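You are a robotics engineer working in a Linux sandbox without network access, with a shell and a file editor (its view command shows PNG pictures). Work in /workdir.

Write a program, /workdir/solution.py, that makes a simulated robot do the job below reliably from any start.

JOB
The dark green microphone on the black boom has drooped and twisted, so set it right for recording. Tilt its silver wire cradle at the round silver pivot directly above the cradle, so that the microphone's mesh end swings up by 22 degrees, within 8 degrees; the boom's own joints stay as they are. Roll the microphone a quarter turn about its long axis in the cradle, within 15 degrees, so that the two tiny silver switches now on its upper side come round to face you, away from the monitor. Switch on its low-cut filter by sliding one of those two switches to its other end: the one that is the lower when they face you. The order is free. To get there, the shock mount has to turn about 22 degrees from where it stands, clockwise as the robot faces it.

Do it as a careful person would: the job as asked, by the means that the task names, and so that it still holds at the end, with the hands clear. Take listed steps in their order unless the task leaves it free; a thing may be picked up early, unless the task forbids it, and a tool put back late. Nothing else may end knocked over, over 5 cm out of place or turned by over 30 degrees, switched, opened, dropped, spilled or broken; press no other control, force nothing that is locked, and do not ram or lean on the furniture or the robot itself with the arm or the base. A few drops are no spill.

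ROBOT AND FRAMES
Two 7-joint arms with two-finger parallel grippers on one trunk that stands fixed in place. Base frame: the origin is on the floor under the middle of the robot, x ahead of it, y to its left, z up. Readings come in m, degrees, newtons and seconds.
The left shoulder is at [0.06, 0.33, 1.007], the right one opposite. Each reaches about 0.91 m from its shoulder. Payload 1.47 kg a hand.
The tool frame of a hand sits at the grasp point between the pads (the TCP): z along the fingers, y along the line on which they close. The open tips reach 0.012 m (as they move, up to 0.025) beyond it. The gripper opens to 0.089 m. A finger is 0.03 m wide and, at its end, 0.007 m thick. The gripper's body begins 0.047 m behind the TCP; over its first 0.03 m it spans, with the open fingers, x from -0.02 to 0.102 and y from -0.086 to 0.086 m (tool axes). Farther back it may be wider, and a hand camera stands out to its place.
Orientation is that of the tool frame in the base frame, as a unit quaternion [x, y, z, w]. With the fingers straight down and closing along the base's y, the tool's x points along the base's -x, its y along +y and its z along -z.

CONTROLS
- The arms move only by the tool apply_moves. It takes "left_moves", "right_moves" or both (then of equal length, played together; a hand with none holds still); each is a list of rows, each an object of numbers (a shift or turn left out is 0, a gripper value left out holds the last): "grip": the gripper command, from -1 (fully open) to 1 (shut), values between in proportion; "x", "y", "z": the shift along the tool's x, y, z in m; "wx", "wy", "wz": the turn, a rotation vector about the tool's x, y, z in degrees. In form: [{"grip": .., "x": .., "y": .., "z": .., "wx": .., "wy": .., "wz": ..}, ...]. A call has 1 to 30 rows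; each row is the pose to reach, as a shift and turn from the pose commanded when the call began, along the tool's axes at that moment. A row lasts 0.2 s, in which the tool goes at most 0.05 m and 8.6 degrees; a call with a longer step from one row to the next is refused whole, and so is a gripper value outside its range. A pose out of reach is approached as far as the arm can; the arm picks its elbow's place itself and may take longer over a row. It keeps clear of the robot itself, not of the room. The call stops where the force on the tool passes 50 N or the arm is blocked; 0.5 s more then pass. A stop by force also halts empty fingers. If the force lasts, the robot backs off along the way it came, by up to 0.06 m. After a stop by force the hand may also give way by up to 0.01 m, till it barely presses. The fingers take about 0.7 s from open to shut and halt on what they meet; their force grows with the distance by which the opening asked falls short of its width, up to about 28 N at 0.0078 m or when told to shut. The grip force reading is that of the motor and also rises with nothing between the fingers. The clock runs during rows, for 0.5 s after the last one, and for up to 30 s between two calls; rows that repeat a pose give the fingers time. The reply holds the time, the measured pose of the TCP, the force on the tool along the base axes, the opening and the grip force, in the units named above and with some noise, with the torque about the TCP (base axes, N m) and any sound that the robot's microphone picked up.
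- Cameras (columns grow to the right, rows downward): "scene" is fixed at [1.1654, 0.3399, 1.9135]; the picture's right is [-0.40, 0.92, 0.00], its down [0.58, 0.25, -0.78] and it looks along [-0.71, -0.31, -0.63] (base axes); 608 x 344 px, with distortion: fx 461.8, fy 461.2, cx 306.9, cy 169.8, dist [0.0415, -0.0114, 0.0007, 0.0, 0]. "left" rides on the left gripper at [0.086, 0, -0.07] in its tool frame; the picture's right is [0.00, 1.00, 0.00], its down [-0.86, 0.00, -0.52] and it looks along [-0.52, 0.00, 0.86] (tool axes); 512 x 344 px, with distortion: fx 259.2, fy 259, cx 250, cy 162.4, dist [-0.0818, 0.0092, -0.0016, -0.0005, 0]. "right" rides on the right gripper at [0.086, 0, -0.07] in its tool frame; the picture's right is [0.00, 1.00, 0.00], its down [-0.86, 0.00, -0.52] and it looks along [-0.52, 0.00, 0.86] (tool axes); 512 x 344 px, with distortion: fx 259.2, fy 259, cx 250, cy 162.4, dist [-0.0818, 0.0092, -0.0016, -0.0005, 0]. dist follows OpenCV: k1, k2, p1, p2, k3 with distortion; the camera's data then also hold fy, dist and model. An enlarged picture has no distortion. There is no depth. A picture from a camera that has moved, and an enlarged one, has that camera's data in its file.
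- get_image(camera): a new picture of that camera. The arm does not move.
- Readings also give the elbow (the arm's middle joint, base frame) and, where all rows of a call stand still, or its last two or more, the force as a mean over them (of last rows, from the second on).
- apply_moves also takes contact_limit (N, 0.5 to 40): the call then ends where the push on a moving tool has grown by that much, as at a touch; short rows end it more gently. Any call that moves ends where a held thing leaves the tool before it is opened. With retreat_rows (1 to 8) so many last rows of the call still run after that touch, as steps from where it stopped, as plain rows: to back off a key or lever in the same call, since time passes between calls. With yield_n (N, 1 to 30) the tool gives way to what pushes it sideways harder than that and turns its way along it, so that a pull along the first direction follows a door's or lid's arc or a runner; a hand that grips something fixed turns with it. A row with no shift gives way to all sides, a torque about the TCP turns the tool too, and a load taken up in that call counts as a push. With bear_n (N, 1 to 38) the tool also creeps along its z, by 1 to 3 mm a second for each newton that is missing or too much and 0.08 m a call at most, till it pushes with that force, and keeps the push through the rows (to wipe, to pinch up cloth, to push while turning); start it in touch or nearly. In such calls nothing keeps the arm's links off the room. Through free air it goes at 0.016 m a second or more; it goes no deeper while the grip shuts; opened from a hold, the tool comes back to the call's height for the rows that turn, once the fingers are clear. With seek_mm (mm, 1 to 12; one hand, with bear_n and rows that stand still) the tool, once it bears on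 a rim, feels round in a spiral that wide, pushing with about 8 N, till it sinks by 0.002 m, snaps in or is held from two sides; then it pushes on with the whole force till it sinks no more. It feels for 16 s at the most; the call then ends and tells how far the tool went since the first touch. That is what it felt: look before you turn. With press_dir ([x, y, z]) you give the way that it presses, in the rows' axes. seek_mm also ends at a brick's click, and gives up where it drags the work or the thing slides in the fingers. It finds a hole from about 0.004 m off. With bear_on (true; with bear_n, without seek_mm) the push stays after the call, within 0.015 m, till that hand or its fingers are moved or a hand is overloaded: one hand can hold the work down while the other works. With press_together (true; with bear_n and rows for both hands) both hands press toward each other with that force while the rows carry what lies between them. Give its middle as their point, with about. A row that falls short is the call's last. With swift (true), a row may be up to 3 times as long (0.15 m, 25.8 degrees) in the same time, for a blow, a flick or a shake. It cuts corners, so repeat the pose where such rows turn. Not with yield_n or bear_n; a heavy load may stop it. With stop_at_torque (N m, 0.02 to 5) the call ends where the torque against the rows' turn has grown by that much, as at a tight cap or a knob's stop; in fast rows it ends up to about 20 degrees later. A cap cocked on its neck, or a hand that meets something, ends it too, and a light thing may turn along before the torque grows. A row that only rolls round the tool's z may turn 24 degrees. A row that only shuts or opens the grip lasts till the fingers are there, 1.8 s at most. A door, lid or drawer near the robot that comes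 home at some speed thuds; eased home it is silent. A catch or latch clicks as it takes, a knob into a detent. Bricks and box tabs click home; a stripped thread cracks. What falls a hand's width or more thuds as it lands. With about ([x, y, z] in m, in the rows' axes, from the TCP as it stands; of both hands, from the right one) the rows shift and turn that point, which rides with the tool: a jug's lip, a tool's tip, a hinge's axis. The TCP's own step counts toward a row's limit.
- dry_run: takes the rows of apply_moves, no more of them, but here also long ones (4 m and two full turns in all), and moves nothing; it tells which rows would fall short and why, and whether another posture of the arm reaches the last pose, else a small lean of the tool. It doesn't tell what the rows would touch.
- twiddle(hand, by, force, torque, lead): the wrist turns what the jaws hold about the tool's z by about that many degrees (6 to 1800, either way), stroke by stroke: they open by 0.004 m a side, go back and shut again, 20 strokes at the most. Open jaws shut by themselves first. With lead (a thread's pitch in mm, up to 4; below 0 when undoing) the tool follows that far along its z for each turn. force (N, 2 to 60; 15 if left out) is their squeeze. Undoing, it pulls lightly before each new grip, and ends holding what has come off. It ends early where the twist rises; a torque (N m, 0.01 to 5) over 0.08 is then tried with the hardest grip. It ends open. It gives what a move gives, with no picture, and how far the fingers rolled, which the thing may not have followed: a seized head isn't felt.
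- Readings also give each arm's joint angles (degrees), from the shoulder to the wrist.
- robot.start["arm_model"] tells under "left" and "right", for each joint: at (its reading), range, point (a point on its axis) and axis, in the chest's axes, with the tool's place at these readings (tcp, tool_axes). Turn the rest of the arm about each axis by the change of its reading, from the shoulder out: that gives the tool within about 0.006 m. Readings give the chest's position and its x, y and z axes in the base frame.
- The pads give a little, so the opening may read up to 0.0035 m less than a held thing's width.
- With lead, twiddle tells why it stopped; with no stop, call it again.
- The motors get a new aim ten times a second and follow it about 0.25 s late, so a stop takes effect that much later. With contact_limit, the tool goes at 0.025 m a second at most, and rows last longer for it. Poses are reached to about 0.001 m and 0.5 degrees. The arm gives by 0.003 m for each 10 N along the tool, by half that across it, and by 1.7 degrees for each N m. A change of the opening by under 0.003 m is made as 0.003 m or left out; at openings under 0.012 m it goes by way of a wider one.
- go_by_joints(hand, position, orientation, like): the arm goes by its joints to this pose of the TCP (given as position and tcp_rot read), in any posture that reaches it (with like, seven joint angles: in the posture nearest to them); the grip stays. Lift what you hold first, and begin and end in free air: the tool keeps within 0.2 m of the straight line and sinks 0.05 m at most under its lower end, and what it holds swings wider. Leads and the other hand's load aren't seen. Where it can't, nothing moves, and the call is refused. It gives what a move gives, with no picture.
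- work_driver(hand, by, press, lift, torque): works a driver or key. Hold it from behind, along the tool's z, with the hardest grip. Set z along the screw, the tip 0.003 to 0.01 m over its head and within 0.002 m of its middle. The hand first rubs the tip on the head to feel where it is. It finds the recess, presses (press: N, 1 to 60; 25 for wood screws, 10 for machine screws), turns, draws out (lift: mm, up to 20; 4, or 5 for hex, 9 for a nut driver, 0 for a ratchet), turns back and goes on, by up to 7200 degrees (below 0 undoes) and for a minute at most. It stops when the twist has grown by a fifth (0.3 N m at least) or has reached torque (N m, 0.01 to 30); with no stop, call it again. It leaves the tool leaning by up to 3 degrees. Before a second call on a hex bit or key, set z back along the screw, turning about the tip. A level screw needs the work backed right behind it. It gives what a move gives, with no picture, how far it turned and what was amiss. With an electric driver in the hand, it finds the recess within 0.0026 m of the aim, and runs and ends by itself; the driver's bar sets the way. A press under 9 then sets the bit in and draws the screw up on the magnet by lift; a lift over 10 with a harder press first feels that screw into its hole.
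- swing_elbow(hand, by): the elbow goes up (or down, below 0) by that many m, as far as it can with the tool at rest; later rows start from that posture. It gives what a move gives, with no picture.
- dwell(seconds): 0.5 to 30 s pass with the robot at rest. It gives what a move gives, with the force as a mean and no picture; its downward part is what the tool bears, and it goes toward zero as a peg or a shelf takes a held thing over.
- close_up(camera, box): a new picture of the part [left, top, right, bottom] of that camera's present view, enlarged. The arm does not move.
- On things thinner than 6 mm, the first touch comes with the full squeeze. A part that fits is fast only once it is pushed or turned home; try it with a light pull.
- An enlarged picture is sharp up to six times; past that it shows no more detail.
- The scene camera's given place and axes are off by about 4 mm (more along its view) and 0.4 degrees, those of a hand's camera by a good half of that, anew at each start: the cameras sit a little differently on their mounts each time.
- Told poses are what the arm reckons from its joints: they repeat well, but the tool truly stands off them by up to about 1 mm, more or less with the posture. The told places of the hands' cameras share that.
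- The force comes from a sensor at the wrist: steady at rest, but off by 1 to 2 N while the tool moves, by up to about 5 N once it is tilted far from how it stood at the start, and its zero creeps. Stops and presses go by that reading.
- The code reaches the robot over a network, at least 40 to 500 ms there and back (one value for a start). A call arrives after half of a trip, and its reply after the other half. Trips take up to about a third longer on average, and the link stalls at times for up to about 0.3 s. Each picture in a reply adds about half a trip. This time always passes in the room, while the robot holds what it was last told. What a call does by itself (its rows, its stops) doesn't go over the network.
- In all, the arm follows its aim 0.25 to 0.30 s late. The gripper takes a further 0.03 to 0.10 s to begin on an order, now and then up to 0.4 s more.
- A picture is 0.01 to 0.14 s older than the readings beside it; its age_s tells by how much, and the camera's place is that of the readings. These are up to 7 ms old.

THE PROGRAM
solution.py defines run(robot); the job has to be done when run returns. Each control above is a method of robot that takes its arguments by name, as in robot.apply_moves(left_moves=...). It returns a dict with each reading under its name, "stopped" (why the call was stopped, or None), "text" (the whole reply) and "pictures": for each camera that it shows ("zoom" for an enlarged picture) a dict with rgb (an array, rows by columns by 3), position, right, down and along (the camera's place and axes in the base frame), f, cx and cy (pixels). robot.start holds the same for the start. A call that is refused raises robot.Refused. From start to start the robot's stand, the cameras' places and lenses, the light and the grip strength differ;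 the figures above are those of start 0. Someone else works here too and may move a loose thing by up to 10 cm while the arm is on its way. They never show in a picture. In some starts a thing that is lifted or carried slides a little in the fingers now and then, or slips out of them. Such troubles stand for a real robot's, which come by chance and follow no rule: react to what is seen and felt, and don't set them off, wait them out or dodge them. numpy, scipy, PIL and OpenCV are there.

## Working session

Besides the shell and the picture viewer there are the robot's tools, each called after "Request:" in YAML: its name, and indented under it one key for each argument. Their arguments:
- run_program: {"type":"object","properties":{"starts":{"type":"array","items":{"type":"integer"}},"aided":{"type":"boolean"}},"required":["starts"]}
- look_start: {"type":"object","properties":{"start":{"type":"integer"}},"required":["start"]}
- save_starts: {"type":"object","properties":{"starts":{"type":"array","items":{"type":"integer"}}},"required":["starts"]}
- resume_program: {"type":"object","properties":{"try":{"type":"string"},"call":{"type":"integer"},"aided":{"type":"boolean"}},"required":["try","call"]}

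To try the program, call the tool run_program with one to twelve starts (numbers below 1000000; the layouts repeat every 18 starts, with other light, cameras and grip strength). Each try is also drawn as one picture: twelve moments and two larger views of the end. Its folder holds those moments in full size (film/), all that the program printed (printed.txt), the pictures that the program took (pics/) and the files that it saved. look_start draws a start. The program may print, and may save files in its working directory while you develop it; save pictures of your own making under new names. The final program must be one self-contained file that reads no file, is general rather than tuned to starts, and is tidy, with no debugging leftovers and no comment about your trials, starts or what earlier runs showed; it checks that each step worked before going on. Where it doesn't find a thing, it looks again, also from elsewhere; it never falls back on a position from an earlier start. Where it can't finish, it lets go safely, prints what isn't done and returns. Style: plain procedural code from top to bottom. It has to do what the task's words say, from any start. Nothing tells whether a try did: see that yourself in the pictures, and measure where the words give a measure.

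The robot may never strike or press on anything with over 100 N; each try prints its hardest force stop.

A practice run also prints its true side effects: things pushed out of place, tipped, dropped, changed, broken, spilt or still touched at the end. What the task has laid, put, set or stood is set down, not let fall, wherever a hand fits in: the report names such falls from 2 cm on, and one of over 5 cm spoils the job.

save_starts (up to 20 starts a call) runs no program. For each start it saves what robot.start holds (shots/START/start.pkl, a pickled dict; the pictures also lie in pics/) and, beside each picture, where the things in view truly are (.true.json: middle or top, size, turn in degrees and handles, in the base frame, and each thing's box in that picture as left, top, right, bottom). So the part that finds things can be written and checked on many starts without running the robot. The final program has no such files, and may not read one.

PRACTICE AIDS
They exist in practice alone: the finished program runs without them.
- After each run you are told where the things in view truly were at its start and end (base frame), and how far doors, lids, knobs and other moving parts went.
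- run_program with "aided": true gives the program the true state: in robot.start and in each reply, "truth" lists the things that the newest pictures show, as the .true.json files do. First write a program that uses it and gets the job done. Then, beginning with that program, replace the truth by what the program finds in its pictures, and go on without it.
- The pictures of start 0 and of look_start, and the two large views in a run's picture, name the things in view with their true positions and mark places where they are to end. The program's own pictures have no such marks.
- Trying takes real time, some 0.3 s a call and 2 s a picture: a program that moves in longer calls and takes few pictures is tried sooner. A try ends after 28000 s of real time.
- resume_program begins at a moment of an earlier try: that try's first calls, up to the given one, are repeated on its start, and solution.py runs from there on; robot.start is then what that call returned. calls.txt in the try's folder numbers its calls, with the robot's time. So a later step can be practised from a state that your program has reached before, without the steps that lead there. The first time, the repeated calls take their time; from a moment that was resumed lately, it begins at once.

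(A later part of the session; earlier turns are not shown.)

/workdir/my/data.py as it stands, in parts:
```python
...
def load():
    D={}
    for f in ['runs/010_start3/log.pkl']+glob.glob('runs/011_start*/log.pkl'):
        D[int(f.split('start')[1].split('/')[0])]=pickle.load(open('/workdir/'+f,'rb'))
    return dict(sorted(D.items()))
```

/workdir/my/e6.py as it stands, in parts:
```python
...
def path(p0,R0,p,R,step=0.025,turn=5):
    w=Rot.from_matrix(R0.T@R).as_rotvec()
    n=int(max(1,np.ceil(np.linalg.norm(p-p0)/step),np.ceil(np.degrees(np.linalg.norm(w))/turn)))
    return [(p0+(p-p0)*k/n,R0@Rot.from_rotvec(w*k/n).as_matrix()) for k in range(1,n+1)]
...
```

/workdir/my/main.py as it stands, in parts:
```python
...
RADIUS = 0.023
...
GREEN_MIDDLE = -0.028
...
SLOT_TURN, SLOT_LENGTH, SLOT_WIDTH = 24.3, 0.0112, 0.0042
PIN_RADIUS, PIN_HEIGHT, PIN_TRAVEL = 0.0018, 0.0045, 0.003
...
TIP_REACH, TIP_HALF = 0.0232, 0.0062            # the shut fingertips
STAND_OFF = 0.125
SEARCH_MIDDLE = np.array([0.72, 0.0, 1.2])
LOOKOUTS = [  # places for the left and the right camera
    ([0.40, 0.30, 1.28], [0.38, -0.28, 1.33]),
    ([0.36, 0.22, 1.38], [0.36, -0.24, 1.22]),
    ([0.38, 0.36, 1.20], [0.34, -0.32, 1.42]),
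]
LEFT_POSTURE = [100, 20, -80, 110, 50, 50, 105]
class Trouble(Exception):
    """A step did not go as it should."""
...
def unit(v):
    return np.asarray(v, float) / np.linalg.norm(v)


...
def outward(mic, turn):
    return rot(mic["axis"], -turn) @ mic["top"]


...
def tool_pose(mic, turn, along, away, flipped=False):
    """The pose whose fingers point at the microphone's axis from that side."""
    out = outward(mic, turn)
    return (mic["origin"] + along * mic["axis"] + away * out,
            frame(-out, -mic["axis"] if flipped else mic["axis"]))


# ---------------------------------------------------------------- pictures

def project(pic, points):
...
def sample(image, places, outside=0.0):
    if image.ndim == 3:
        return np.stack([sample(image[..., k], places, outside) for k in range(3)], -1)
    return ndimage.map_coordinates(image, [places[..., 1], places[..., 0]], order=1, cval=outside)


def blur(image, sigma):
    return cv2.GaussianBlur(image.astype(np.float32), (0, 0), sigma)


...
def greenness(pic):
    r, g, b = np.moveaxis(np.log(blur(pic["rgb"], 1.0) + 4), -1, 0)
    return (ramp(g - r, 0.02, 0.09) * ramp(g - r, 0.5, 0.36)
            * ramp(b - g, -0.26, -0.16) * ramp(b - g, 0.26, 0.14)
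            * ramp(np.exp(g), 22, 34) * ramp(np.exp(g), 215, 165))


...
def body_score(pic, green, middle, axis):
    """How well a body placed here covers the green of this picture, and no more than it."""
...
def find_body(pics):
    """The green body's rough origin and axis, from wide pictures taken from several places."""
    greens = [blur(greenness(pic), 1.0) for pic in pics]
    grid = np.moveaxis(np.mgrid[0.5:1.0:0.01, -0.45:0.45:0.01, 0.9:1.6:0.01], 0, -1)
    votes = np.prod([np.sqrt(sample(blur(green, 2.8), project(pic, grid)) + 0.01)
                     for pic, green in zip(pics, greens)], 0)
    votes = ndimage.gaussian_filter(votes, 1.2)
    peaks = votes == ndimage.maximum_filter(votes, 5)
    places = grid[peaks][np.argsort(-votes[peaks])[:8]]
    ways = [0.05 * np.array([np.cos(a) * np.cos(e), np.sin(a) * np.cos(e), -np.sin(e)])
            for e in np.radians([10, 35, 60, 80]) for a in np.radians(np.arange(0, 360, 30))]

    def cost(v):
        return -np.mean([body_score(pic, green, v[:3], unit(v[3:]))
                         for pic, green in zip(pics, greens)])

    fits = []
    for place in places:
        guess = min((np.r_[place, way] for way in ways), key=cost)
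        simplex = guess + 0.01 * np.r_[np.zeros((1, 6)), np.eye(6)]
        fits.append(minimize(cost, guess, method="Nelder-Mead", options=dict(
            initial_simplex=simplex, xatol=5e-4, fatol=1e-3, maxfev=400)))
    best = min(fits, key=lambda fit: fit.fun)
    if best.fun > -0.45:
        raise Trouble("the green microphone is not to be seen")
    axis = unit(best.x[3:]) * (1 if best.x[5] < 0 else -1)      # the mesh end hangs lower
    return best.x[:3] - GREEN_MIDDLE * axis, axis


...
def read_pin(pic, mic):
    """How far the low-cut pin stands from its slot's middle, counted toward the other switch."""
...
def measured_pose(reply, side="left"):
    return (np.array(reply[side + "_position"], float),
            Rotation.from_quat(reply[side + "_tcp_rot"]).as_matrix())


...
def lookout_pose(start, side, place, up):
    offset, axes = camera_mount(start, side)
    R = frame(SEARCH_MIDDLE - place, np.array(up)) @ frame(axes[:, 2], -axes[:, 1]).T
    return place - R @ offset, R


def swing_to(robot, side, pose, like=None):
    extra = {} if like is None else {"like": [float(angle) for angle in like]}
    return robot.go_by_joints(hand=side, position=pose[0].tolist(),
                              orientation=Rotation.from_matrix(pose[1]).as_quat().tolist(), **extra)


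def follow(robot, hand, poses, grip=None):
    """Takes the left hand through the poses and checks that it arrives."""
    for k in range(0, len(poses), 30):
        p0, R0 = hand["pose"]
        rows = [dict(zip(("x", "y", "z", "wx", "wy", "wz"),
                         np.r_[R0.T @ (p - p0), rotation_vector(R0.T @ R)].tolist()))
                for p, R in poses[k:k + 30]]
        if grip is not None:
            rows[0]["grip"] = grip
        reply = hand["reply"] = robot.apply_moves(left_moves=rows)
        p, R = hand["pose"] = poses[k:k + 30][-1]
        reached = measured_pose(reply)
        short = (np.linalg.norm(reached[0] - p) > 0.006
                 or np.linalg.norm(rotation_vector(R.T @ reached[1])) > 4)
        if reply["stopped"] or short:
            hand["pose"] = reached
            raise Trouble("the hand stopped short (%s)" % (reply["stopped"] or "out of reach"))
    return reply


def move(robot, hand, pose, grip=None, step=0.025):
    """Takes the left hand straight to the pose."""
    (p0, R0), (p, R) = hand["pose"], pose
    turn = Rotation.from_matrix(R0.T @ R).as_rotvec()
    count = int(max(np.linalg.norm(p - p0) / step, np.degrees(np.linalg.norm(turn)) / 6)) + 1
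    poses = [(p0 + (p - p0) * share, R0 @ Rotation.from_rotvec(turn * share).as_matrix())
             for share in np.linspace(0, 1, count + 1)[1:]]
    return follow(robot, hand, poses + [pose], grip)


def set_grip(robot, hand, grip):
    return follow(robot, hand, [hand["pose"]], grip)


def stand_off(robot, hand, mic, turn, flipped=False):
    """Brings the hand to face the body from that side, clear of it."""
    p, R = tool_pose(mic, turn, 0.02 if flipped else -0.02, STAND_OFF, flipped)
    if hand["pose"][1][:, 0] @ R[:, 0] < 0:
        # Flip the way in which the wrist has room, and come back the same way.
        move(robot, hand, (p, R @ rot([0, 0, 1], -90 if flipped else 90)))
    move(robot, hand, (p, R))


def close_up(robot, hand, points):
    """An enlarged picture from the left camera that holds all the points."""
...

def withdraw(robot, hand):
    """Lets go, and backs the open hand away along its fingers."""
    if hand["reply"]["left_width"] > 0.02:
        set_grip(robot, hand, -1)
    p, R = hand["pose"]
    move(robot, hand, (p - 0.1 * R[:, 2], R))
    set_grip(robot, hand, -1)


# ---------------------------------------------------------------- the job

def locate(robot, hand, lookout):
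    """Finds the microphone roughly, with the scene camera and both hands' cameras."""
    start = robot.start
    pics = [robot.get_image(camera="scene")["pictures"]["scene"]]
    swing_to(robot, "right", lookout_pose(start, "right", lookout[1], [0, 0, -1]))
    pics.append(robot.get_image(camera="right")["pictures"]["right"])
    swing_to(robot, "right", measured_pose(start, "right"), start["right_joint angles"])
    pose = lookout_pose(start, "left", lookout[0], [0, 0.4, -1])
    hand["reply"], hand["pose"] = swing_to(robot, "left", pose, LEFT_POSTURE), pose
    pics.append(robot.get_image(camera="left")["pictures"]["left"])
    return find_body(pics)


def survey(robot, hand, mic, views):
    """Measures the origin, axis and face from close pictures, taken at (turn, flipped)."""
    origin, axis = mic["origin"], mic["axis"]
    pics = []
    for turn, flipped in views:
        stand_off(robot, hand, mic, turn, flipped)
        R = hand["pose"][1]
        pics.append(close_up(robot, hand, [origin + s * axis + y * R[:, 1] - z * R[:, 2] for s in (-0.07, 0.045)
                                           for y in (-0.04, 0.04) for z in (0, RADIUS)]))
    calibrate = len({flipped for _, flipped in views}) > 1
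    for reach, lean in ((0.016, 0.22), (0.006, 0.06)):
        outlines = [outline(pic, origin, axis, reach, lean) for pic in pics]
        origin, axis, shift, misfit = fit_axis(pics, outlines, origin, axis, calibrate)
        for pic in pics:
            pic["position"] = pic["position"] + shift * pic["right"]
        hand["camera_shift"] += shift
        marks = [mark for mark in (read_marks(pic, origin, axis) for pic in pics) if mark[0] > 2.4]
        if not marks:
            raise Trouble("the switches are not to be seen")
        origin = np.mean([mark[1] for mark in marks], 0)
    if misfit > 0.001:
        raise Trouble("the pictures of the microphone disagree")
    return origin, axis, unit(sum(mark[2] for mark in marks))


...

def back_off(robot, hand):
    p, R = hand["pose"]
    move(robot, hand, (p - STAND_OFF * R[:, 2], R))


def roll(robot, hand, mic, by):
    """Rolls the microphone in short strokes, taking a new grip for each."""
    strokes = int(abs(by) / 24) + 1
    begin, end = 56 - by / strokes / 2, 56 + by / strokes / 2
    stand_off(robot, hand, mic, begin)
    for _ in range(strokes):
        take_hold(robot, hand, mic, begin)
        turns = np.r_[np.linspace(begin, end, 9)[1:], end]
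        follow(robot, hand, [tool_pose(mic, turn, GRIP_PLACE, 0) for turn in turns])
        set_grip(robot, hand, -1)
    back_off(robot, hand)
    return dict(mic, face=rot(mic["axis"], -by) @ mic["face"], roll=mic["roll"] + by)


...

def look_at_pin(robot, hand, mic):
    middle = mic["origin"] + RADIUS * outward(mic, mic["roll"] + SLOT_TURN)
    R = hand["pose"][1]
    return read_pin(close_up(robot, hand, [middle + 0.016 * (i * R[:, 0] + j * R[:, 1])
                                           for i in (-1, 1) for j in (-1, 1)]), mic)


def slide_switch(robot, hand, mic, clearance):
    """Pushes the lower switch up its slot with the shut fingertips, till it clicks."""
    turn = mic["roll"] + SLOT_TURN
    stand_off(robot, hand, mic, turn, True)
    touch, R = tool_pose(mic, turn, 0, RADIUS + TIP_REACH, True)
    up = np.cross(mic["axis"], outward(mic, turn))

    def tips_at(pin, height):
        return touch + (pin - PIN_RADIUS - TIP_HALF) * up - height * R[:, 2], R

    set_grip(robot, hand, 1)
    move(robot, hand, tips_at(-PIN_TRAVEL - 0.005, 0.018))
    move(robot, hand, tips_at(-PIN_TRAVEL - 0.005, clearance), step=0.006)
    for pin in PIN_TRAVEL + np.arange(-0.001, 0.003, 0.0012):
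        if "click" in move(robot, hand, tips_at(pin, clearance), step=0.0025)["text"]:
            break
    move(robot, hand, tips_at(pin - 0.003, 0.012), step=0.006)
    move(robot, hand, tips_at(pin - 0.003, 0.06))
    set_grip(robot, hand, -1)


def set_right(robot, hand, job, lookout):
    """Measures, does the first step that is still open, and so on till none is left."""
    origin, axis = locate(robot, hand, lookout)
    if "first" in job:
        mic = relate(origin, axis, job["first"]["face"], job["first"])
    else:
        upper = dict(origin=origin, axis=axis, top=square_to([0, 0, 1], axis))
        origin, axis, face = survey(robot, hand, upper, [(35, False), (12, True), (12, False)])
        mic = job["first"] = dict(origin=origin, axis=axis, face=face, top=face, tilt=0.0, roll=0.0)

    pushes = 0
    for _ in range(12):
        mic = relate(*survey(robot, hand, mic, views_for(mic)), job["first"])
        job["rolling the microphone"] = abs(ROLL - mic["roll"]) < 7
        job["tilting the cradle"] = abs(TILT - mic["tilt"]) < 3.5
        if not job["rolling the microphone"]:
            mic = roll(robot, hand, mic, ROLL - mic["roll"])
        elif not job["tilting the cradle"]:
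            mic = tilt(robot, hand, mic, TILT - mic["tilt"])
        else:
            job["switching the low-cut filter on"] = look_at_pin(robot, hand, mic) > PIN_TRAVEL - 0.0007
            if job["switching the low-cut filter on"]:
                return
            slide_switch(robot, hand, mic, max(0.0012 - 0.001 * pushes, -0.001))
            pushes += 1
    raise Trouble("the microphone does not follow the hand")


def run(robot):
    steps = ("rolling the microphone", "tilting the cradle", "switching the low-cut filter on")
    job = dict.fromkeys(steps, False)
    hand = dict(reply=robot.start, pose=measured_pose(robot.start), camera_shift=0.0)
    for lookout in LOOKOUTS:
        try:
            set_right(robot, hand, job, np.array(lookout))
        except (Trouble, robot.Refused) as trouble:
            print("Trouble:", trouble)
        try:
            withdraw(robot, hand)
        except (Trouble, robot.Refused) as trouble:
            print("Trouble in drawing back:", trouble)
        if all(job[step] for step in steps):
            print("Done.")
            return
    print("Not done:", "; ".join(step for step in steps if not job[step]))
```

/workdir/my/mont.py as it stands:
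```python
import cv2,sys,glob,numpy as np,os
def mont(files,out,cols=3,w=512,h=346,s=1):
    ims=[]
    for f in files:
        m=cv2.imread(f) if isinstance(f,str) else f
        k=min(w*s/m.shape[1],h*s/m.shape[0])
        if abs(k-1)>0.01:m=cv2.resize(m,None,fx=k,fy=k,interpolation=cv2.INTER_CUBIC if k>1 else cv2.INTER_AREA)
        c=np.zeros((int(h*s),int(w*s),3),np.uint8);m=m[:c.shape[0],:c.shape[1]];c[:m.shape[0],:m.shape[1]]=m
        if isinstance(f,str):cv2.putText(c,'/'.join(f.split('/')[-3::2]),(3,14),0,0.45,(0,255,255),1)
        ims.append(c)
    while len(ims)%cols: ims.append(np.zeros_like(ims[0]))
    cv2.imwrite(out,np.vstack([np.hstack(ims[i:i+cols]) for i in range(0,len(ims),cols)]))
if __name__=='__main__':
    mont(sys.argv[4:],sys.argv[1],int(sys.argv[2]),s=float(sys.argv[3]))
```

Request:
run_program:
  starts: [0,1,2]
  aided: true

```text
start 0: the program ran to its end; ended at 141 s after 69 calls; force stops 0; side effects: none; picture: runs/012_start0/film.png
truly, at the start (base frame, m): shock mount middle [0.755, -0.095, 1.276], turned to 22.0 degrees (shut -25.0, open 25.0); microphone middle [0.728, -0.016, 1.165], turned to 90.0 degrees (shut -90.0, open 90.0)
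truly, at the end (base frame, m): shock mount middle [0.752, -0.067, 1.273], turned to 0.1 degrees (shut -25.0, open 25.0); microphone middle [0.725, 0.048, 1.2], turned to 2.3 degrees (shut -90.0, open 90.0); low cut switch middle [0.702, 0.045, 1.208], slid to 0.003 (shut -0.003, open 0.003); pad switch middle [0.709, 0.052, 1.219], slid to -0.003 (shut -0.003, open 0.003); boom head middle [0.792, -0.087, 1.392], turned to -0.3 degrees (shut -25.0, open 25.0); microphone cable middle [0.772, -0.152, 1.373]
truly, parts that move: shock mount turns from -25 (shut) to 25 (open) degrees: 22 at the start, 0 to 22.1 on the way, 0.1 at the end; microphone turns from -90 (shut) to 90 (open) degrees: 90 at the start, 1.3 to 90 on the way, 2.3 at the end; upper boom arm turns from -40 (shut) to 60 (open) degrees: 0 at the start, 0 to 0.4 on the way, 0.4 at the end; boom head turns from -25 (shut) to 25 (open) degrees: -0 at the start, -0.3 to -0 on the way, -0.3 at the end; low cut switch slides from -3 (shut) to 3 (open) mm: -3 at the start, -3 to 3 on the way, 3 at the end; pad switch slides from -3 (shut) to 3 (open) mm: -3 at the start, -3 to -3 on the way, -3 at the end; lower boom arm turns from -50 (shut) to 45 (open) degrees: 0 at the start, -0.1 to 0 on the way, -0.1 at the end; function key slides from 0 (shut) to 4 (open) mm: -0 at the start, -0 to -0 on the way, -0 at the end
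survey err(tool) [-1.6 -1.1 -1.2] shift -0.6 J [ 36  18 -32  70  56  65 108] shont=22 micne=90 upprm=0 booad=-0 lowch=-3 padch=-3
survey err(tool) [-0.1 -0.7 -1.3] shift -0.6 J [ 59   0 -32 100  16  22 136] shont=22 micne=90 upprm=0 booad=-0 lowch=-3 padch=-3
   roll 0.6 tilt -0.4
survey err(tool) [-0.4 -0.8 -1.2] shift -0.6 J [ 83   0 -56 100  18  21 135] shont=22.1 micne=1.6 upprm=0.1 booad=-0.3 lowch=-3 padch=-3 lowrm=-0.1 funey=-0 altey=-0 meney=-0 secey=-0
   roll 89.0 tilt -0.7
survey err(tool) [ 3.3 -1.3 -0.6] shift -0.6 J [  73   -6  -32  115 -103   49   51] shont=0 micne=2.1 upprm=0.4 booad=-0.2 lowch=-3 padch=-3 lowrm=-0.1 funey=-0 altey=-0 meney=-0 secey=-0
   roll 89.0 tilt 21.8
   pin -2.60
     mv -3.0 False;     mv -3.0 False;     mv 3.0 True;     mv 3.0 False;     mv 3.0 False;survey err(tool) [ 3.5 -1.6 -0.5] shift -0.6 J [  68   -5  -26  114 -102   49   50] shont=0.1 micne=2.3 upprm=0.4 booad=-0.3 lowch=3 padch=-3 lowrm=-0.1 funey=-0 altey=-0 meney=-0 secey=-0
   roll 88.9 tilt 21.6
   pin 3.30
Done.
misfit [0.6 0.6 0.2 0.3 0.1 0.2 0.2 0.2 0.2 0.2] J7 -76.8 141.8

start 1: the program ran to its end; ended at 146 s after 69 calls; force stops 0; side effects: none; picture: runs/012_start1/film.png
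truly, at the start (base frame, m): shock mount middle [0.705, -0.145, 1.276], turned to 22.0 degrees (shut -25.0, open 25.0); microphone middle [0.678, -0.066, 1.165], turned to 90.0 degrees (shut -90.0, open 90.0); upper boom arm middle [0.748, -0.353, 1.348], turned to 0.0 degrees (shut -40.0, open 60.0); microphone cable middle [0.723, -0.203, 1.386]
truly, at the end (base frame, m): shock mount middle [0.702, -0.118, 1.275], turned to 0.7 degrees (shut -25.0, open 25.0); microphone middle [0.675, -0.004, 1.201], turned to 2.2 degrees (shut -90.0, open 90.0); low cut switch middle [0.651, -0.007, 1.208], slid to 0.003 (shut -0.003, open 0.003); pad switch middle [0.658, 0.001, 1.219], slid to -0.003 (shut -0.003, open 0.003); boom head middle [0.742, -0.138, 1.393], turned to -0.2 degrees (shut -25.0, open 25.0); microphone cable middle [0.722, -0.203, 1.374]; upper boom arm middle [0.748, -0.352, 1.35], turned to 0.5 degrees (shut -40.0, open 60.0)
truly, parts that move: shock mount turns from -25 (shut) to 25 (open) degrees: 22 at the start, 0.7 to 22.1 on the way, 0.7 at the end; microphone turns from -90 (shut) to 90 (open) degrees: 90 at the start, 1.4 to 90 on the way, 2.2 at the end; upper boom arm turns from -40 (shut) to 60 (open) degrees: 0 at the start, 0 to 0.5 on the way, 0.5 at the end; boom head turns from -25 (shut) to 25 (open) degrees: -0 at the start, -0.2 to -0 on the way, -0.2 at the end; low cut switch slides from -3 (shut) to 3 (open) mm: -3 at the start, -3 to 3 on the way, 3 at the end; pad switch slides from -3 (shut) to 3 (open) mm: -3 at the start, -3 to -3 on the way, -3 at the end; lower boom arm turns from -50 (shut) to 45 (open) degrees: 0 at the start, -0.1 to 0 on the way, -0.1 at the end; function key slides from 0 (shut) to 4 (open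) mm: -0 at the start, -0 to -0 on the way, -0 at the end
survey err(tool) [-0.3 -1.5  0.1] shift -0.2 J [ 38   7 -18  84  44  50 116] shont=22 micne=90 upprm=0 booad=-0 lowch=-3 padch=-3
survey err(tool) [ 1.7 -1.2 -0.3] shift -0.2 J [ 46  -3 -13 104   1  20 154] shont=22 micne=90 upprm=0 booad=-0 lowch=-3 padch=-3
   roll 0.7 tilt -0.2
survey err(tool) [ 1.2 -0.6  0.1] shift -0.2 J [ 70  -4 -36 105  -3  19 157] shont=22.1 micne=1.4 upprm=0.2 booad=-0.2 lowch=-3 padch=-3 lowrm=-0.1 funey=-0 altey=-0 meney=-0 secey=-0
   roll 89.3 tilt -0.5
survey err(tool) [ 2.7  1.  -0.5] shift -0.2 J [ 71  -6 -20 116 -98  57  50] shont=0.7 micne=2.2 upprm=0.5 booad=-0.2 lowch=-3 padch=-3 lowrm=-0.1 funey=-0 altey=-0 meney=-0 secey=-0
   roll 89.4 tilt 21.3
   pin -2.70
     mv -3.0 False;     mv -3.0 False;     mv 3.0 True;     mv 3.0 False;     mv 3.0 False;survey err(tool) [ 2.7  1.  -0.4] shift -0.2 J [ 68  -5 -17 115 -96  57  50] shont=0.7 micne=2.2 upprm=0.5 booad=-0.2 lowch=3 padch=-3 lowrm=-0.1 funey=-0 altey=-0 meney=-0 secey=-0
   roll 89.7 tilt 21.3
   pin 3.40
Done.
misfit [0.2 0.2 0.1 0.1 0.  0.  0.1 0.1 0.1 0.1] J7 -69.3 163.7

start 2: the program ran to its end; ended at 129 s after 69 calls; force stops 0; side effects: none; picture: runs/012_start2/film.png
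truly, at the start (base frame, m): shock mount middle [0.705, -0.095, 1.276], turned to 22.0 degrees (shut -25.0, open 25.0); microphone middle [0.678, -0.016, 1.165], turned to 90.0 degrees (shut -90.0, open 90.0); upper boom arm middle [0.748, -0.303, 1.348], turned to 0.0 degrees (shut -40.0, open 60.0)
truly, at the end (base frame, m): shock mount middle [0.702, -0.067, 1.273], turned to -0.7 degrees (shut -25.0, open 25.0); microphone middle [0.675, 0.049, 1.201], turned to 1.6 degrees (shut -90.0, open 90.0); low cut switch middle [0.651, 0.046, 1.209], slid to 0.003 (shut -0.003, open 0.003); pad switch middle [0.658, 0.053, 1.219], slid to -0.003 (shut -0.003, open 0.003); boom head middle [0.741, -0.088, 1.391], turned to -0.2 degrees (shut -25.0, open 25.0); microphone cable middle [0.721, -0.153, 1.372]; upper boom arm middle [0.748, -0.302, 1.349], turned to 0.3 degrees (shut -40.0, open 60.0)
truly, parts that move: shock mount turns from -25 (shut) to 25 (open) degrees: 22 at the start, -0.7 to 22.1 on the way, -0.7 at the end; microphone turns from -90 (shut) to 90 (open) degrees: 90 at the start, 1.2 to 90 on the way, 1.6 at the end; upper boom arm turns from -40 (shut) to 60 (open) degrees: 0 at the start, 0 to 0.3 on the way, 0.3 at the end; boom head turns from -25 (shut) to 25 (open) degrees: -0 at the start, -0.3 to -0 on the way, -0.2 at the end; low cut switch slides from -3 (shut) to 3 (open) mm: -3 at the start, -3 to 3 on the way, 3 at the end; pad switch slides from -3 (shut) to 3 (open) mm: -3 at the start, -3 to -3 on the way, -3 at the end; lower boom arm turns from -50 (shut) to 45 (open) degrees: 0 at the start, 0 to 0 on the way, -0 at the end; function key slides from 0 (shut) to 4 (open) mm: -0 at the start, -0 to -0 on the way, -0 at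 the end
survey err(tool) [ 1.2  0.1 -0.4] shift 1.4 J [ 71   8 -62  87  58  59 104] shont=22 micne=90 upprm=0 booad=-0 lowch=-3 padch=-3
survey err(tool) [ 0.2  0.7 -0.2] shift 1.4 J [ 73 -11 -41 110  -9  20 156] shont=22 micne=90 upprm=0 booad=-0 lowch=-3 padch=-3
   roll 0.3 tilt -0.4
survey err(tool) [-0.4  0.8 -1. ] shift 1.4 J [ 76 -12 -44 110 -11  20 158] shont=22.1 micne=1.2 upprm=0.1 booad=-0.2 lowch=-3 padch=-3 lowrm=-0 funey=-0 meney=-0 altey=-0 secey=-0
   roll 88.6 tilt -0.8
survey err(tool) [-1.1 -0.3 -0.5] shift 1.4 J [  84  -15  -34  123 -104   60   49] shont=-0.7 micne=1.6 upprm=0.3 booad=-0.2 lowch=-3 padch=-3 lowrm=-0 funey=-0 meney=-0 altey=-0 secey=-0
   roll 89.7 tilt 22.2
   pin -2.70
     mv -3.0 False;     mv -3.0 False;     mv 3.0 True;     mv 3.0 False;     mv 3.0 False;survey err(tool) [-0.8 -0.4 -0.7] shift 1.4 J [  77  -15  -28  123 -103   58   49] shont=-0.7 micne=1.6 upprm=0.3 booad=-0.2 lowch=3 padch=-3 lowrm=-0 funey=-0 meney=-0 altey=-0 secey=-0
   roll 89.8 tilt 22.2
   pin 3.30
Done.
misfit [0.5 0.4 0.1 0.1 0.1 0.1 0.1 0.1 0.1 0.1] J7 -79.3 162.7
```

View /workdir/runs/012_start1/film.png

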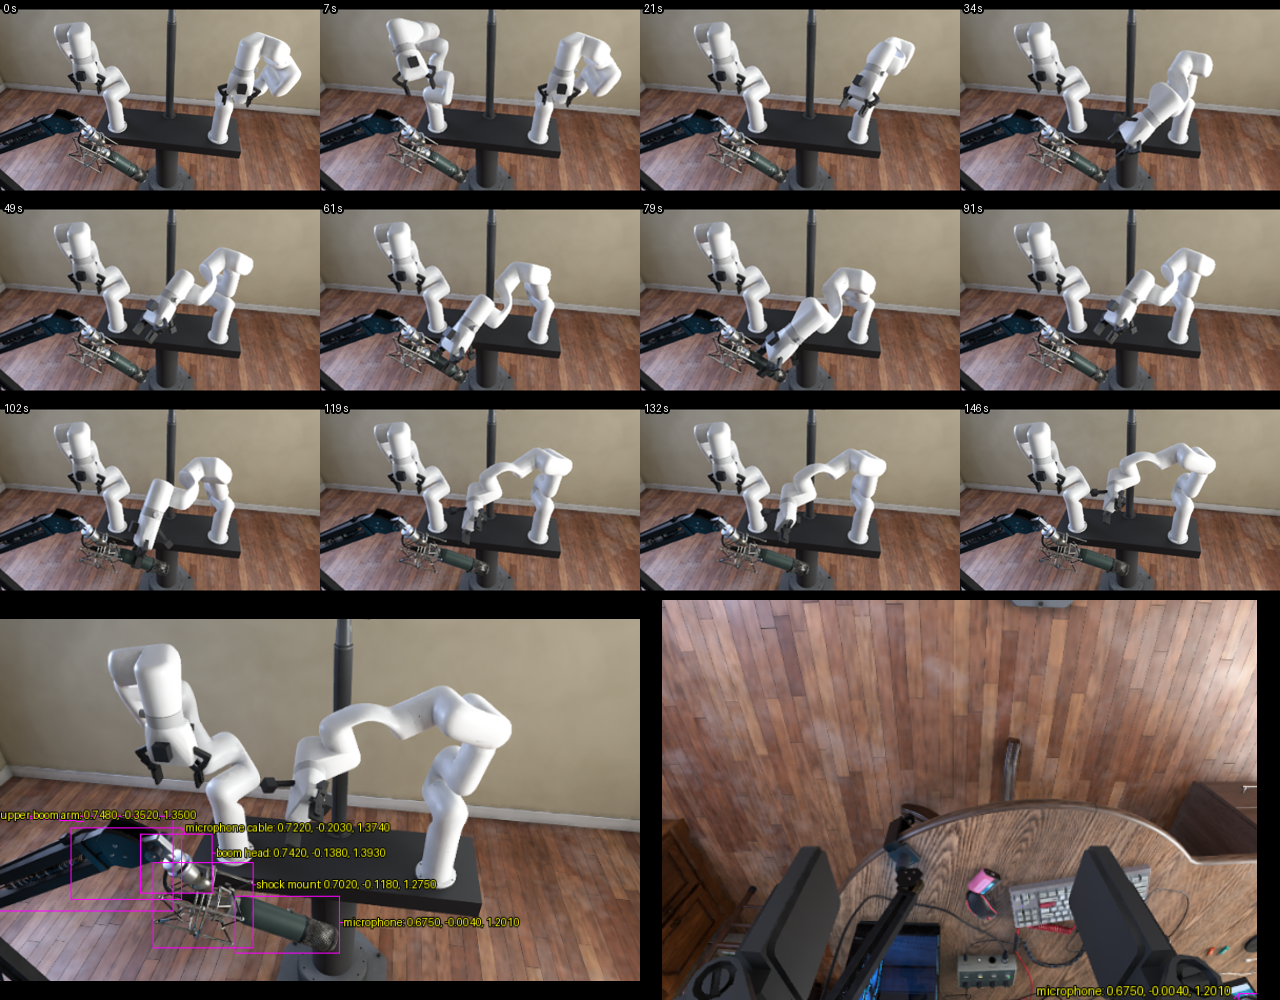

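```bash
cd /workdir; python3 my/mont.py my/m0.png 4 0.75 $(ls runs/012_start0/pics/*.png | tail -n +4)
```

```text
(no output)
```

View /workdir/my/m0.png

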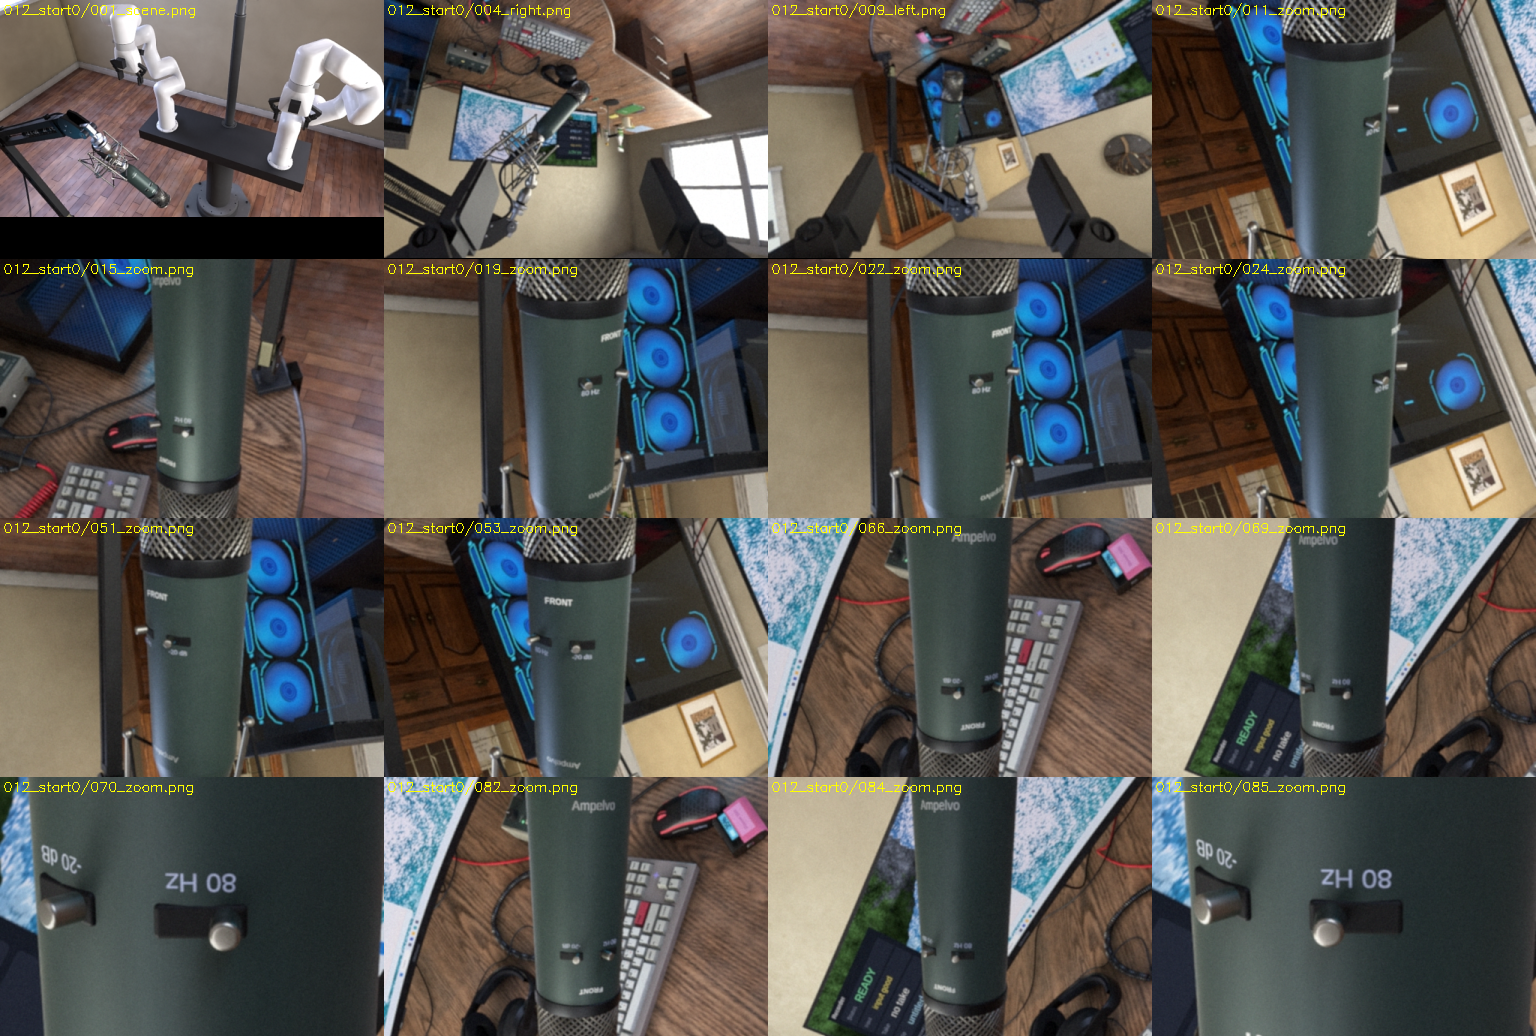

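Request:
save_starts:
  starts: [20,21,22,23,24,25,26,27,28,29,30,31,32,33,34,35,36,37,38,39]

```text
shots/20: start.pkl, pics/000_scene.true.json, pics/000_right.true.json, pics/000_left.true.json
shots/21: start.pkl, pics/000_scene.true.json, pics/000_right.true.json, pics/000_left.true.json
shots/22: start.pkl, pics/000_scene.true.json, pics/000_right.true.json, pics/000_left.true.json
shots/23: start.pkl, pics/000_scene.true.json, pics/000_right.true.json, pics/000_left.true.json
shots/24: start.pkl, pics/000_scene.true.json, pics/000_right.true.json, pics/000_left.true.json
shots/25: start.pkl, pics/000_scene.true.json, pics/000_right.true.json, pics/000_left.true.json
shots/26: start.pkl, pics/000_scene.true.json, pics/000_right.true.json, pics/000_left.true.json
shots/27: start.pkl, pics/000_scene.true.json, pics/000_right.true.json, pics/000_left.true.json
shots/28: start.pkl, pics/000_scene.true.json, pics/000_right.true.json, pics/000_left.true.json
shots/29: start.pkl, pics/000_scene.true.json, pics/000_right.true.json, pics/000_left.true.json
shots/30: start.pkl, pics/000_scene.true.json, pics/000_right.true.json, pics/000_left.true.json
shots/31: start.pkl, pics/000_scene.true.json, pics/000_right.true.json, pics/000_left.true.json
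shots/32: start.pkl, pics/000_scene.true.json, pics/000_right.true.json, pics/000_left.true.json
shots/33: start.pkl, pics/000_scene.true.json, pics/000_right.true.json, pics/000_left.true.json
shots/34: start.pkl, pics/000_scene.true.json, pics/000_right.true.json, pics/000_left.true.json
shots/35: start.pkl, pics/000_scene.true.json, pics/000_right.true.json, pics/000_left.true.json
shots/36: start.pkl, pics/000_scene.true.json, pics/000_right.true.json, pics/000_left.true.json
shots/37: start.pkl, pics/000_scene.true.json, pics/000_right.true.json, pics/000_left.true.json
shots/38: start.pkl, pics/000_scene.true.json, pics/000_right.true.json, pics/000_left.true.json
shots/39: start.pkl, pics/000_scene.true.json, pics/000_right.true.json, pics/000_left.true.json
```

Request:
save_starts:
  starts: [40,41,42,43,44,45,46,47,48,49,50,51,52,53,54,55,56,57,58,59]

```text
shots/40: start.pkl, pics/000_scene.true.json, pics/000_right.true.json, pics/000_left.true.json
shots/41: start.pkl, pics/000_scene.true.json, pics/000_right.true.json, pics/000_left.true.json
shots/42: start.pkl, pics/000_scene.true.json, pics/000_right.true.json, pics/000_left.true.json
shots/43: start.pkl, pics/000_scene.true.json, pics/000_right.true.json, pics/000_left.true.json
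shots/44: start.pkl, pics/000_scene.true.json, pics/000_right.true.json, pics/000_left.true.json
shots/45: start.pkl, pics/000_scene.true.json, pics/000_right.true.json, pics/000_left.true.json
shots/46: start.pkl, pics/000_scene.true.json, pics/000_right.true.json, pics/000_left.true.json
shots/47: start.pkl, pics/000_scene.true.json, pics/000_right.true.json, pics/000_left.true.json
shots/48: start.pkl, pics/000_scene.true.json, pics/000_right.true.json, pics/000_left.true.json
shots/49: start.pkl, pics/000_scene.true.json, pics/000_right.true.json, pics/000_left.true.json
shots/50: start.pkl, pics/000_scene.true.json, pics/000_right.true.json, pics/000_left.true.json
shots/51: start.pkl, pics/000_scene.true.json, pics/000_right.true.json, pics/000_left.true.json
shots/52: start.pkl, pics/000_scene.true.json, pics/000_right.true.json, pics/000_left.true.json
shots/53: start.pkl, pics/000_scene.true.json, pics/000_right.true.json, pics/000_left.true.json
shots/54: start.pkl, pics/000_scene.true.json, pics/000_right.true.json, pics/000_left.true.json
shots/55: start.pkl, pics/000_scene.true.json, pics/000_right.true.json, pics/000_left.true.json
shots/56: start.pkl, pics/000_scene.true.json, pics/000_right.true.json, pics/000_left.true.json
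shots/57: start.pkl, pics/000_scene.true.json, pics/000_right.true.json, pics/000_left.true.json
shots/58: start.pkl, pics/000_scene.true.json, pics/000_right.true.json, pics/000_left.true.json
shots/59: start.pkl, pics/000_scene.true.json, pics/000_right.true.json, pics/000_left.true.json
```

```bash
cd /workdir; cat > my/t6.py <<'E'
import sys,json,pickle,glob;sys.path.insert(0,'my')
from main import *;from mont import mont
np.set_printoptions(precision=2,suppress=True,linewidth=170)
ims=[];out=[];lay={}
for k in list(range(18))+list(range(20,60)):
    S=pickle.load(open(f'shots/{k}/start.pkl','rb'));pic=S['pictures']['scene']
    T={t['name']:t for t in json.load(open(f'shots/{k}/pics/000_scene.true.json'))['things']}
    if 'microphone' not in T: print(k,'no mic');continue
    T=T['microphone'];Q=np.array(T['pivot']);m=unit(T['axis']);lay.setdefault((tuple(Q),tuple(T['axis']),T['now']),[]).append(k)
    g=blur(greenness(pic),1.0)
    r=minimize(lambda v:-body_score(pic,g,Q+0.061*m+v,m),np.zeros(3),method='Nelder-Mead',options=dict(initial_simplex=0.004*np.r_[np.zeros((1,3)),np.eye(3)],maxfev=60))
    out.append('%d:%.2f'%(k,-r.fun))
    u,v=project(pic,Q+0.06*m).astype(int);P=cv2.copyMakeBorder(pic['rgb'],80,80,80,80,0)
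    im=P[v+10:v+150,u+10:u+150,::-1].copy();cv2.putText(im,out[-1],(2,12),0,0.45,(0,255,255))
    if k>=20: ims.append(im)
print(' '.join(out));print(lay)
mont(ims,'my/m0.png',10,160,160)
E
python3 my/t6.py
```

```text
0:0.84 1:0.82 2:0.81 3:0.83 4:0.81 5:0.81 6:0.90 7:0.76 8:0.89 9:0.76 10:0.76 11:0.80 12:0.80 13:0.81 14:0.58 15:0.84 16:0.77 17:0.86 20:0.77 21:0.77 22:0.77 23:0.83 24:0.82 25:0.80 26:0.75 27:0.77 28:0.83 29:0.55 30:0.86 31:0.82 32:0.83 33:0.86 34:0.83 35:0.83 36:0.73 37:0.81 38:0.81 39:0.74 40:0.83 41:0.80 42:0.82 43:0.83 44:0.74 45:0.72 46:0.81 47:0.86 48:0.79 49:0.78 50:0.76 51:0.76 52:0.81 53:0.83 54:0.81 55:0.86 56:0.80 57:0.86 58:0.83 59:0.79
{((np.float64(0.742), np.float64(-0.071), np.float64(1.237)), (-0.15, 0.6, -0.78), 90.0): [0, 3, 6, 9, 21, 24, 27, 36, 39, 42, 45, 54, 57], ((np.float64(0.692), np.float64(-0.121), np.float64(1.237)), (-0.15, 0.6, -0.78), 90.0): [1, 4, 7, 10, 12, 22, 25, 28, 30, 37, 40, 43, 46, 48, 55, 58], ((np.float64(0.692), np.float64(-0.071), np.float64(1.237)), (-0.15, 0.6, -0.78), 90.0): [2, 5, 8, 11, 13, 14, 15, 16, 17, 20, 23, 26, 29, 31, 32, 33, 34, 35, 38, 41, 44, 47, 49, 50, 51, 52, 53, 56, 59]}
```

View /workdir/my/m0.png

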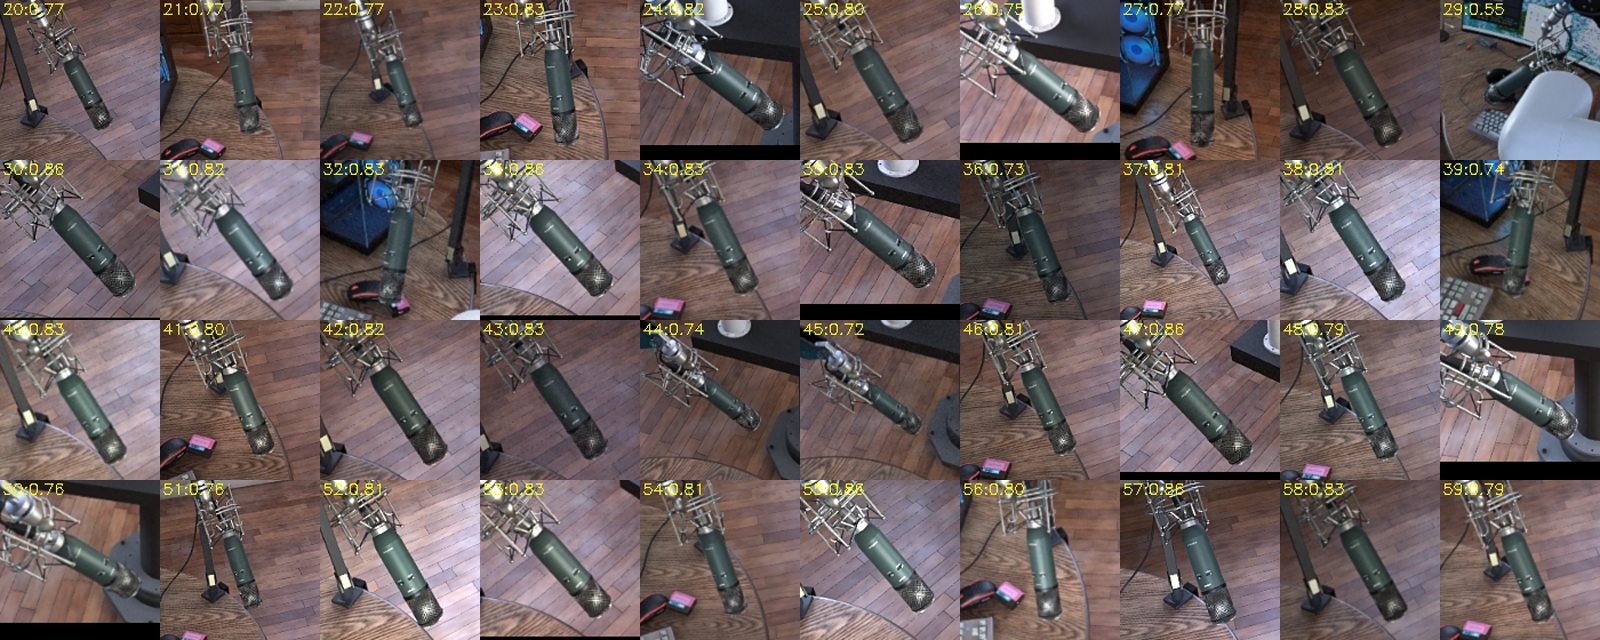

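```bash
cd /workdir; python3 - <<'E'
s=open('my/main.py').read()
def rep(a,b):
    global s
    assert s.count(a)==1,(s.count(a),a)
    s=s.replace(a,b)
def between(a,b,new):
    global s
    i=s.index(a);j=s.index(b,i) if b else len(s)
    s=s[:i]+new+s[j:]
rep('STAND_OFF = 0.125\n','STAND_OFF, WELL_CLEAR = 0.125, 0.225            # from the microphone\'s axis\n')
rep('''    """The green body's rough origin and axis, from wide pictures taken from several places."""''',
    '''    """The green body's score, rough origin and axis, by the three pictures that show it best."""''')
rep('''    votes = np.prod([np.sqrt(sample(blur(green, 2.8), project(pic, grid)) + 0.01)
                     for pic, green in zip(pics, greens)], 0)
    votes = ndimage.gaussian_filter(votes, 1.2)
''','''    votes = np.sort([sample(blur(green, 2.8), project(pic, grid)) for pic, green in zip(pics, greens)], 0)
    votes = ndimage.gaussian_filter(np.sqrt(votes[-3:] + 0.01).prod(0), 1.2)
''')
rep('''        return -np.mean([body_score(pic, green, v[:3], unit(v[3:]))
                         for pic, green in zip(pics, greens)])
''','''        scores = [body_score(pic, green, v[:3], unit(v[3:])) for pic, green in zip(pics, greens)]
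        return -np.mean(sorted(scores)[-3:])
''')
rep('''    if best.fun > -0.45:
        raise Trouble("the green microphone is not to be seen")
''','')
rep("    return best.x[:3] - GREEN_MIDDLE * axis, axis","    return -best.fun, best.x[:3] - GREEN_MIDDLE * axis, axis")
between('def swing_to(','def follow(','''def swing_to(robot, side, pose, like=None):
    """Takes an arm to the pose by its joints, through free air."""
    posture = {} if like is None else {"like": [float(angle) for angle in like]}
    reply = robot.go_by_joints(hand=side, position=pose[0].tolist(),
                               orientation=Rotation.from_matrix(pose[1]).as_quat().tolist(), **posture)
    if reply["stopped"]:
        raise Trouble("the %s arm was stopped (%s)" % (side, reply["stopped"]))
    return reply


''')
rep("def move(robot, hand, pose, grip=None, step=0.025):","def move(robot, hand, pose, step=0.025):")
rep("poses + [pose], grip)","poses + [pose])")
rep('''    p, R = tool_pose(mic, turn, 0.02 if flipped else -0.02, STAND_OFF, flipped)
''','''    p, R = tool_pose(mic, turn, 0.02 if flipped else -0.02, STAND_OFF, flipped)
    hand["near"] = mic["origin"]
''')
between('def withdraw(','# ---------------------------------------------------------------- the job','''def back_off(robot, hand, distance):
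    """Draws the hand back along its fingers, till it is that far from the microphone."""
    p, R = hand["pose"]
    missing = distance - (hand["near"] - p) @ R[:, 2]
    if missing > 0:
        move(robot, hand, (p - missing * R[:, 2], R))


def withdraw(robot, hand):
    """Lets go and gets clear. Shut fingers open last, as they may be beside the switches."""
    if hand["near"] is None:
        return
    if hand["reply"]["left_width"] > 0.02:
        set_grip(robot, hand, -1)
    back_off(robot, hand, WELL_CLEAR)
    set_grip(robot, hand, -1)
    hand["near"] = None


''')
between('def locate(','def survey(','''def locate(robot, hand, lookouts):
    """Finds the microphone roughly, adding views from the hands' cameras till it is plain."""
    start = robot.start
    pics = [robot.get_image(camera="scene")["pictures"]["scene"]]
    for left, right in lookouts:
        pose = lookout_pose(start, "left", np.array(left), [0, 0.4, -1])
        hand["reply"], hand["pose"] = swing_to(robot, "left", pose, LEFT_POSTURE), pose
        pics.append(robot.get_image(camera="left")["pictures"]["left"])
        swing_to(robot, "right", lookout_pose(start, "right", np.array(right), [0, 0, -1]))
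        pics.append(robot.get_image(camera="right")["pictures"]["right"])
        swing_to(robot, "right", measured_pose(start, "right"), start["right_joint angles"])
        score, origin, axis = find_body(pics)
        if score > 0.52:
            return origin, axis
    raise Trouble("the green microphone is not to be seen")


''')
between('def back_off(robot, hand):','def roll(','')
s=s.replace("    back_off(robot, hand)\n","    back_off(robot, hand, STAND_OFF)\n")
between('def look_at_pin(','def slide_switch(','''def switch_is_on(robot, hand, mic):
    """Looks squarely at the low-cut switch, and leaves the hand standing before it."""
    turn = mic["roll"] + SLOT_TURN
    stand_off(robot, hand, mic, turn, True)
    middle, R = mic["origin"] + RADIUS * outward(mic, turn), hand["pose"][1]
    pic = close_up(robot, hand, [middle + 0.016 * (i * R[:, 0] + j * R[:, 1]) for i in (-1, 1) for j in (-1, 1)])
    return read_pin(pic, mic) > PIN_TRAVEL - 0.00045


''')
rep('''    turn = mic["roll"] + SLOT_TURN
    stand_off(robot, hand, mic, turn, True)
    touch, R''','''    turn = mic["roll"] + SLOT_TURN
    touch, R''')
rep('''look_at_pin(robot, hand, mic) > PIN_TRAVEL - 0.0007''','''switch_is_on(robot, hand, mic)''')
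rep("def set_right(robot, hand, job, lookout):","def set_right(robot, hand, job, lookouts):")
rep("locate(robot, hand, lookout)\n","locate(robot, hand, lookouts)\n")
rep("camera_shift=0.0)","camera_shift=0.0, near=None)")
rep('''    for lookout in LOOKOUTS:
        try:
            set_right(robot, hand, job, np.array(lookout))''','''    for attempt in range(len(LOOKOUTS)):
        try:
            set_right(robot, hand, job, LOOKOUTS[attempt:] + LOOKOUTS[:attempt])''')
open('my/main.py','w').write(s)
E
cat > my/fault1.py <<'E'

# ======== fault injection: trouble in mid-roll (gripping), trouble beside the switch, roll left short
CNT={}
def count(k): CNT[k]=CNT.get(k,0)+1;return CNT[k]
_take=take_hold
def take_hold(robot,hand,mic,turn):
    _take(robot,hand,mic,turn)
    if count('hold')==3: raise Trouble('injected while holding')
_tilt=tilt
def tilt(robot,hand,mic,by):
    if count('tilt')==1:
        mic=roll(robot,hand,mic,-12);by-=6
    return _tilt(robot,hand,mic,by)
_move=move
def move(robot,hand,pose,step=0.025):
    r=_move(robot,hand,pose,step)
    if step==0.006 and count('down')==1: raise Trouble('injected at the switch')
    return r
_fb=find_body
def find_body(pics):
    r=_fb(pics);T=TR['microphone'];m=unit(T['axis'])
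    print('coarse %.2f'%r[0],(r[1]-T['pivot']-0.0885*m)*1000,'%.1f'%np.degrees(np.arccos(r[2]@m)))
    return r
E
cat my/main.py my/dev.py my/fault1.py > solution.py; python3 -c "import solution"
```

```text
(no output)
```

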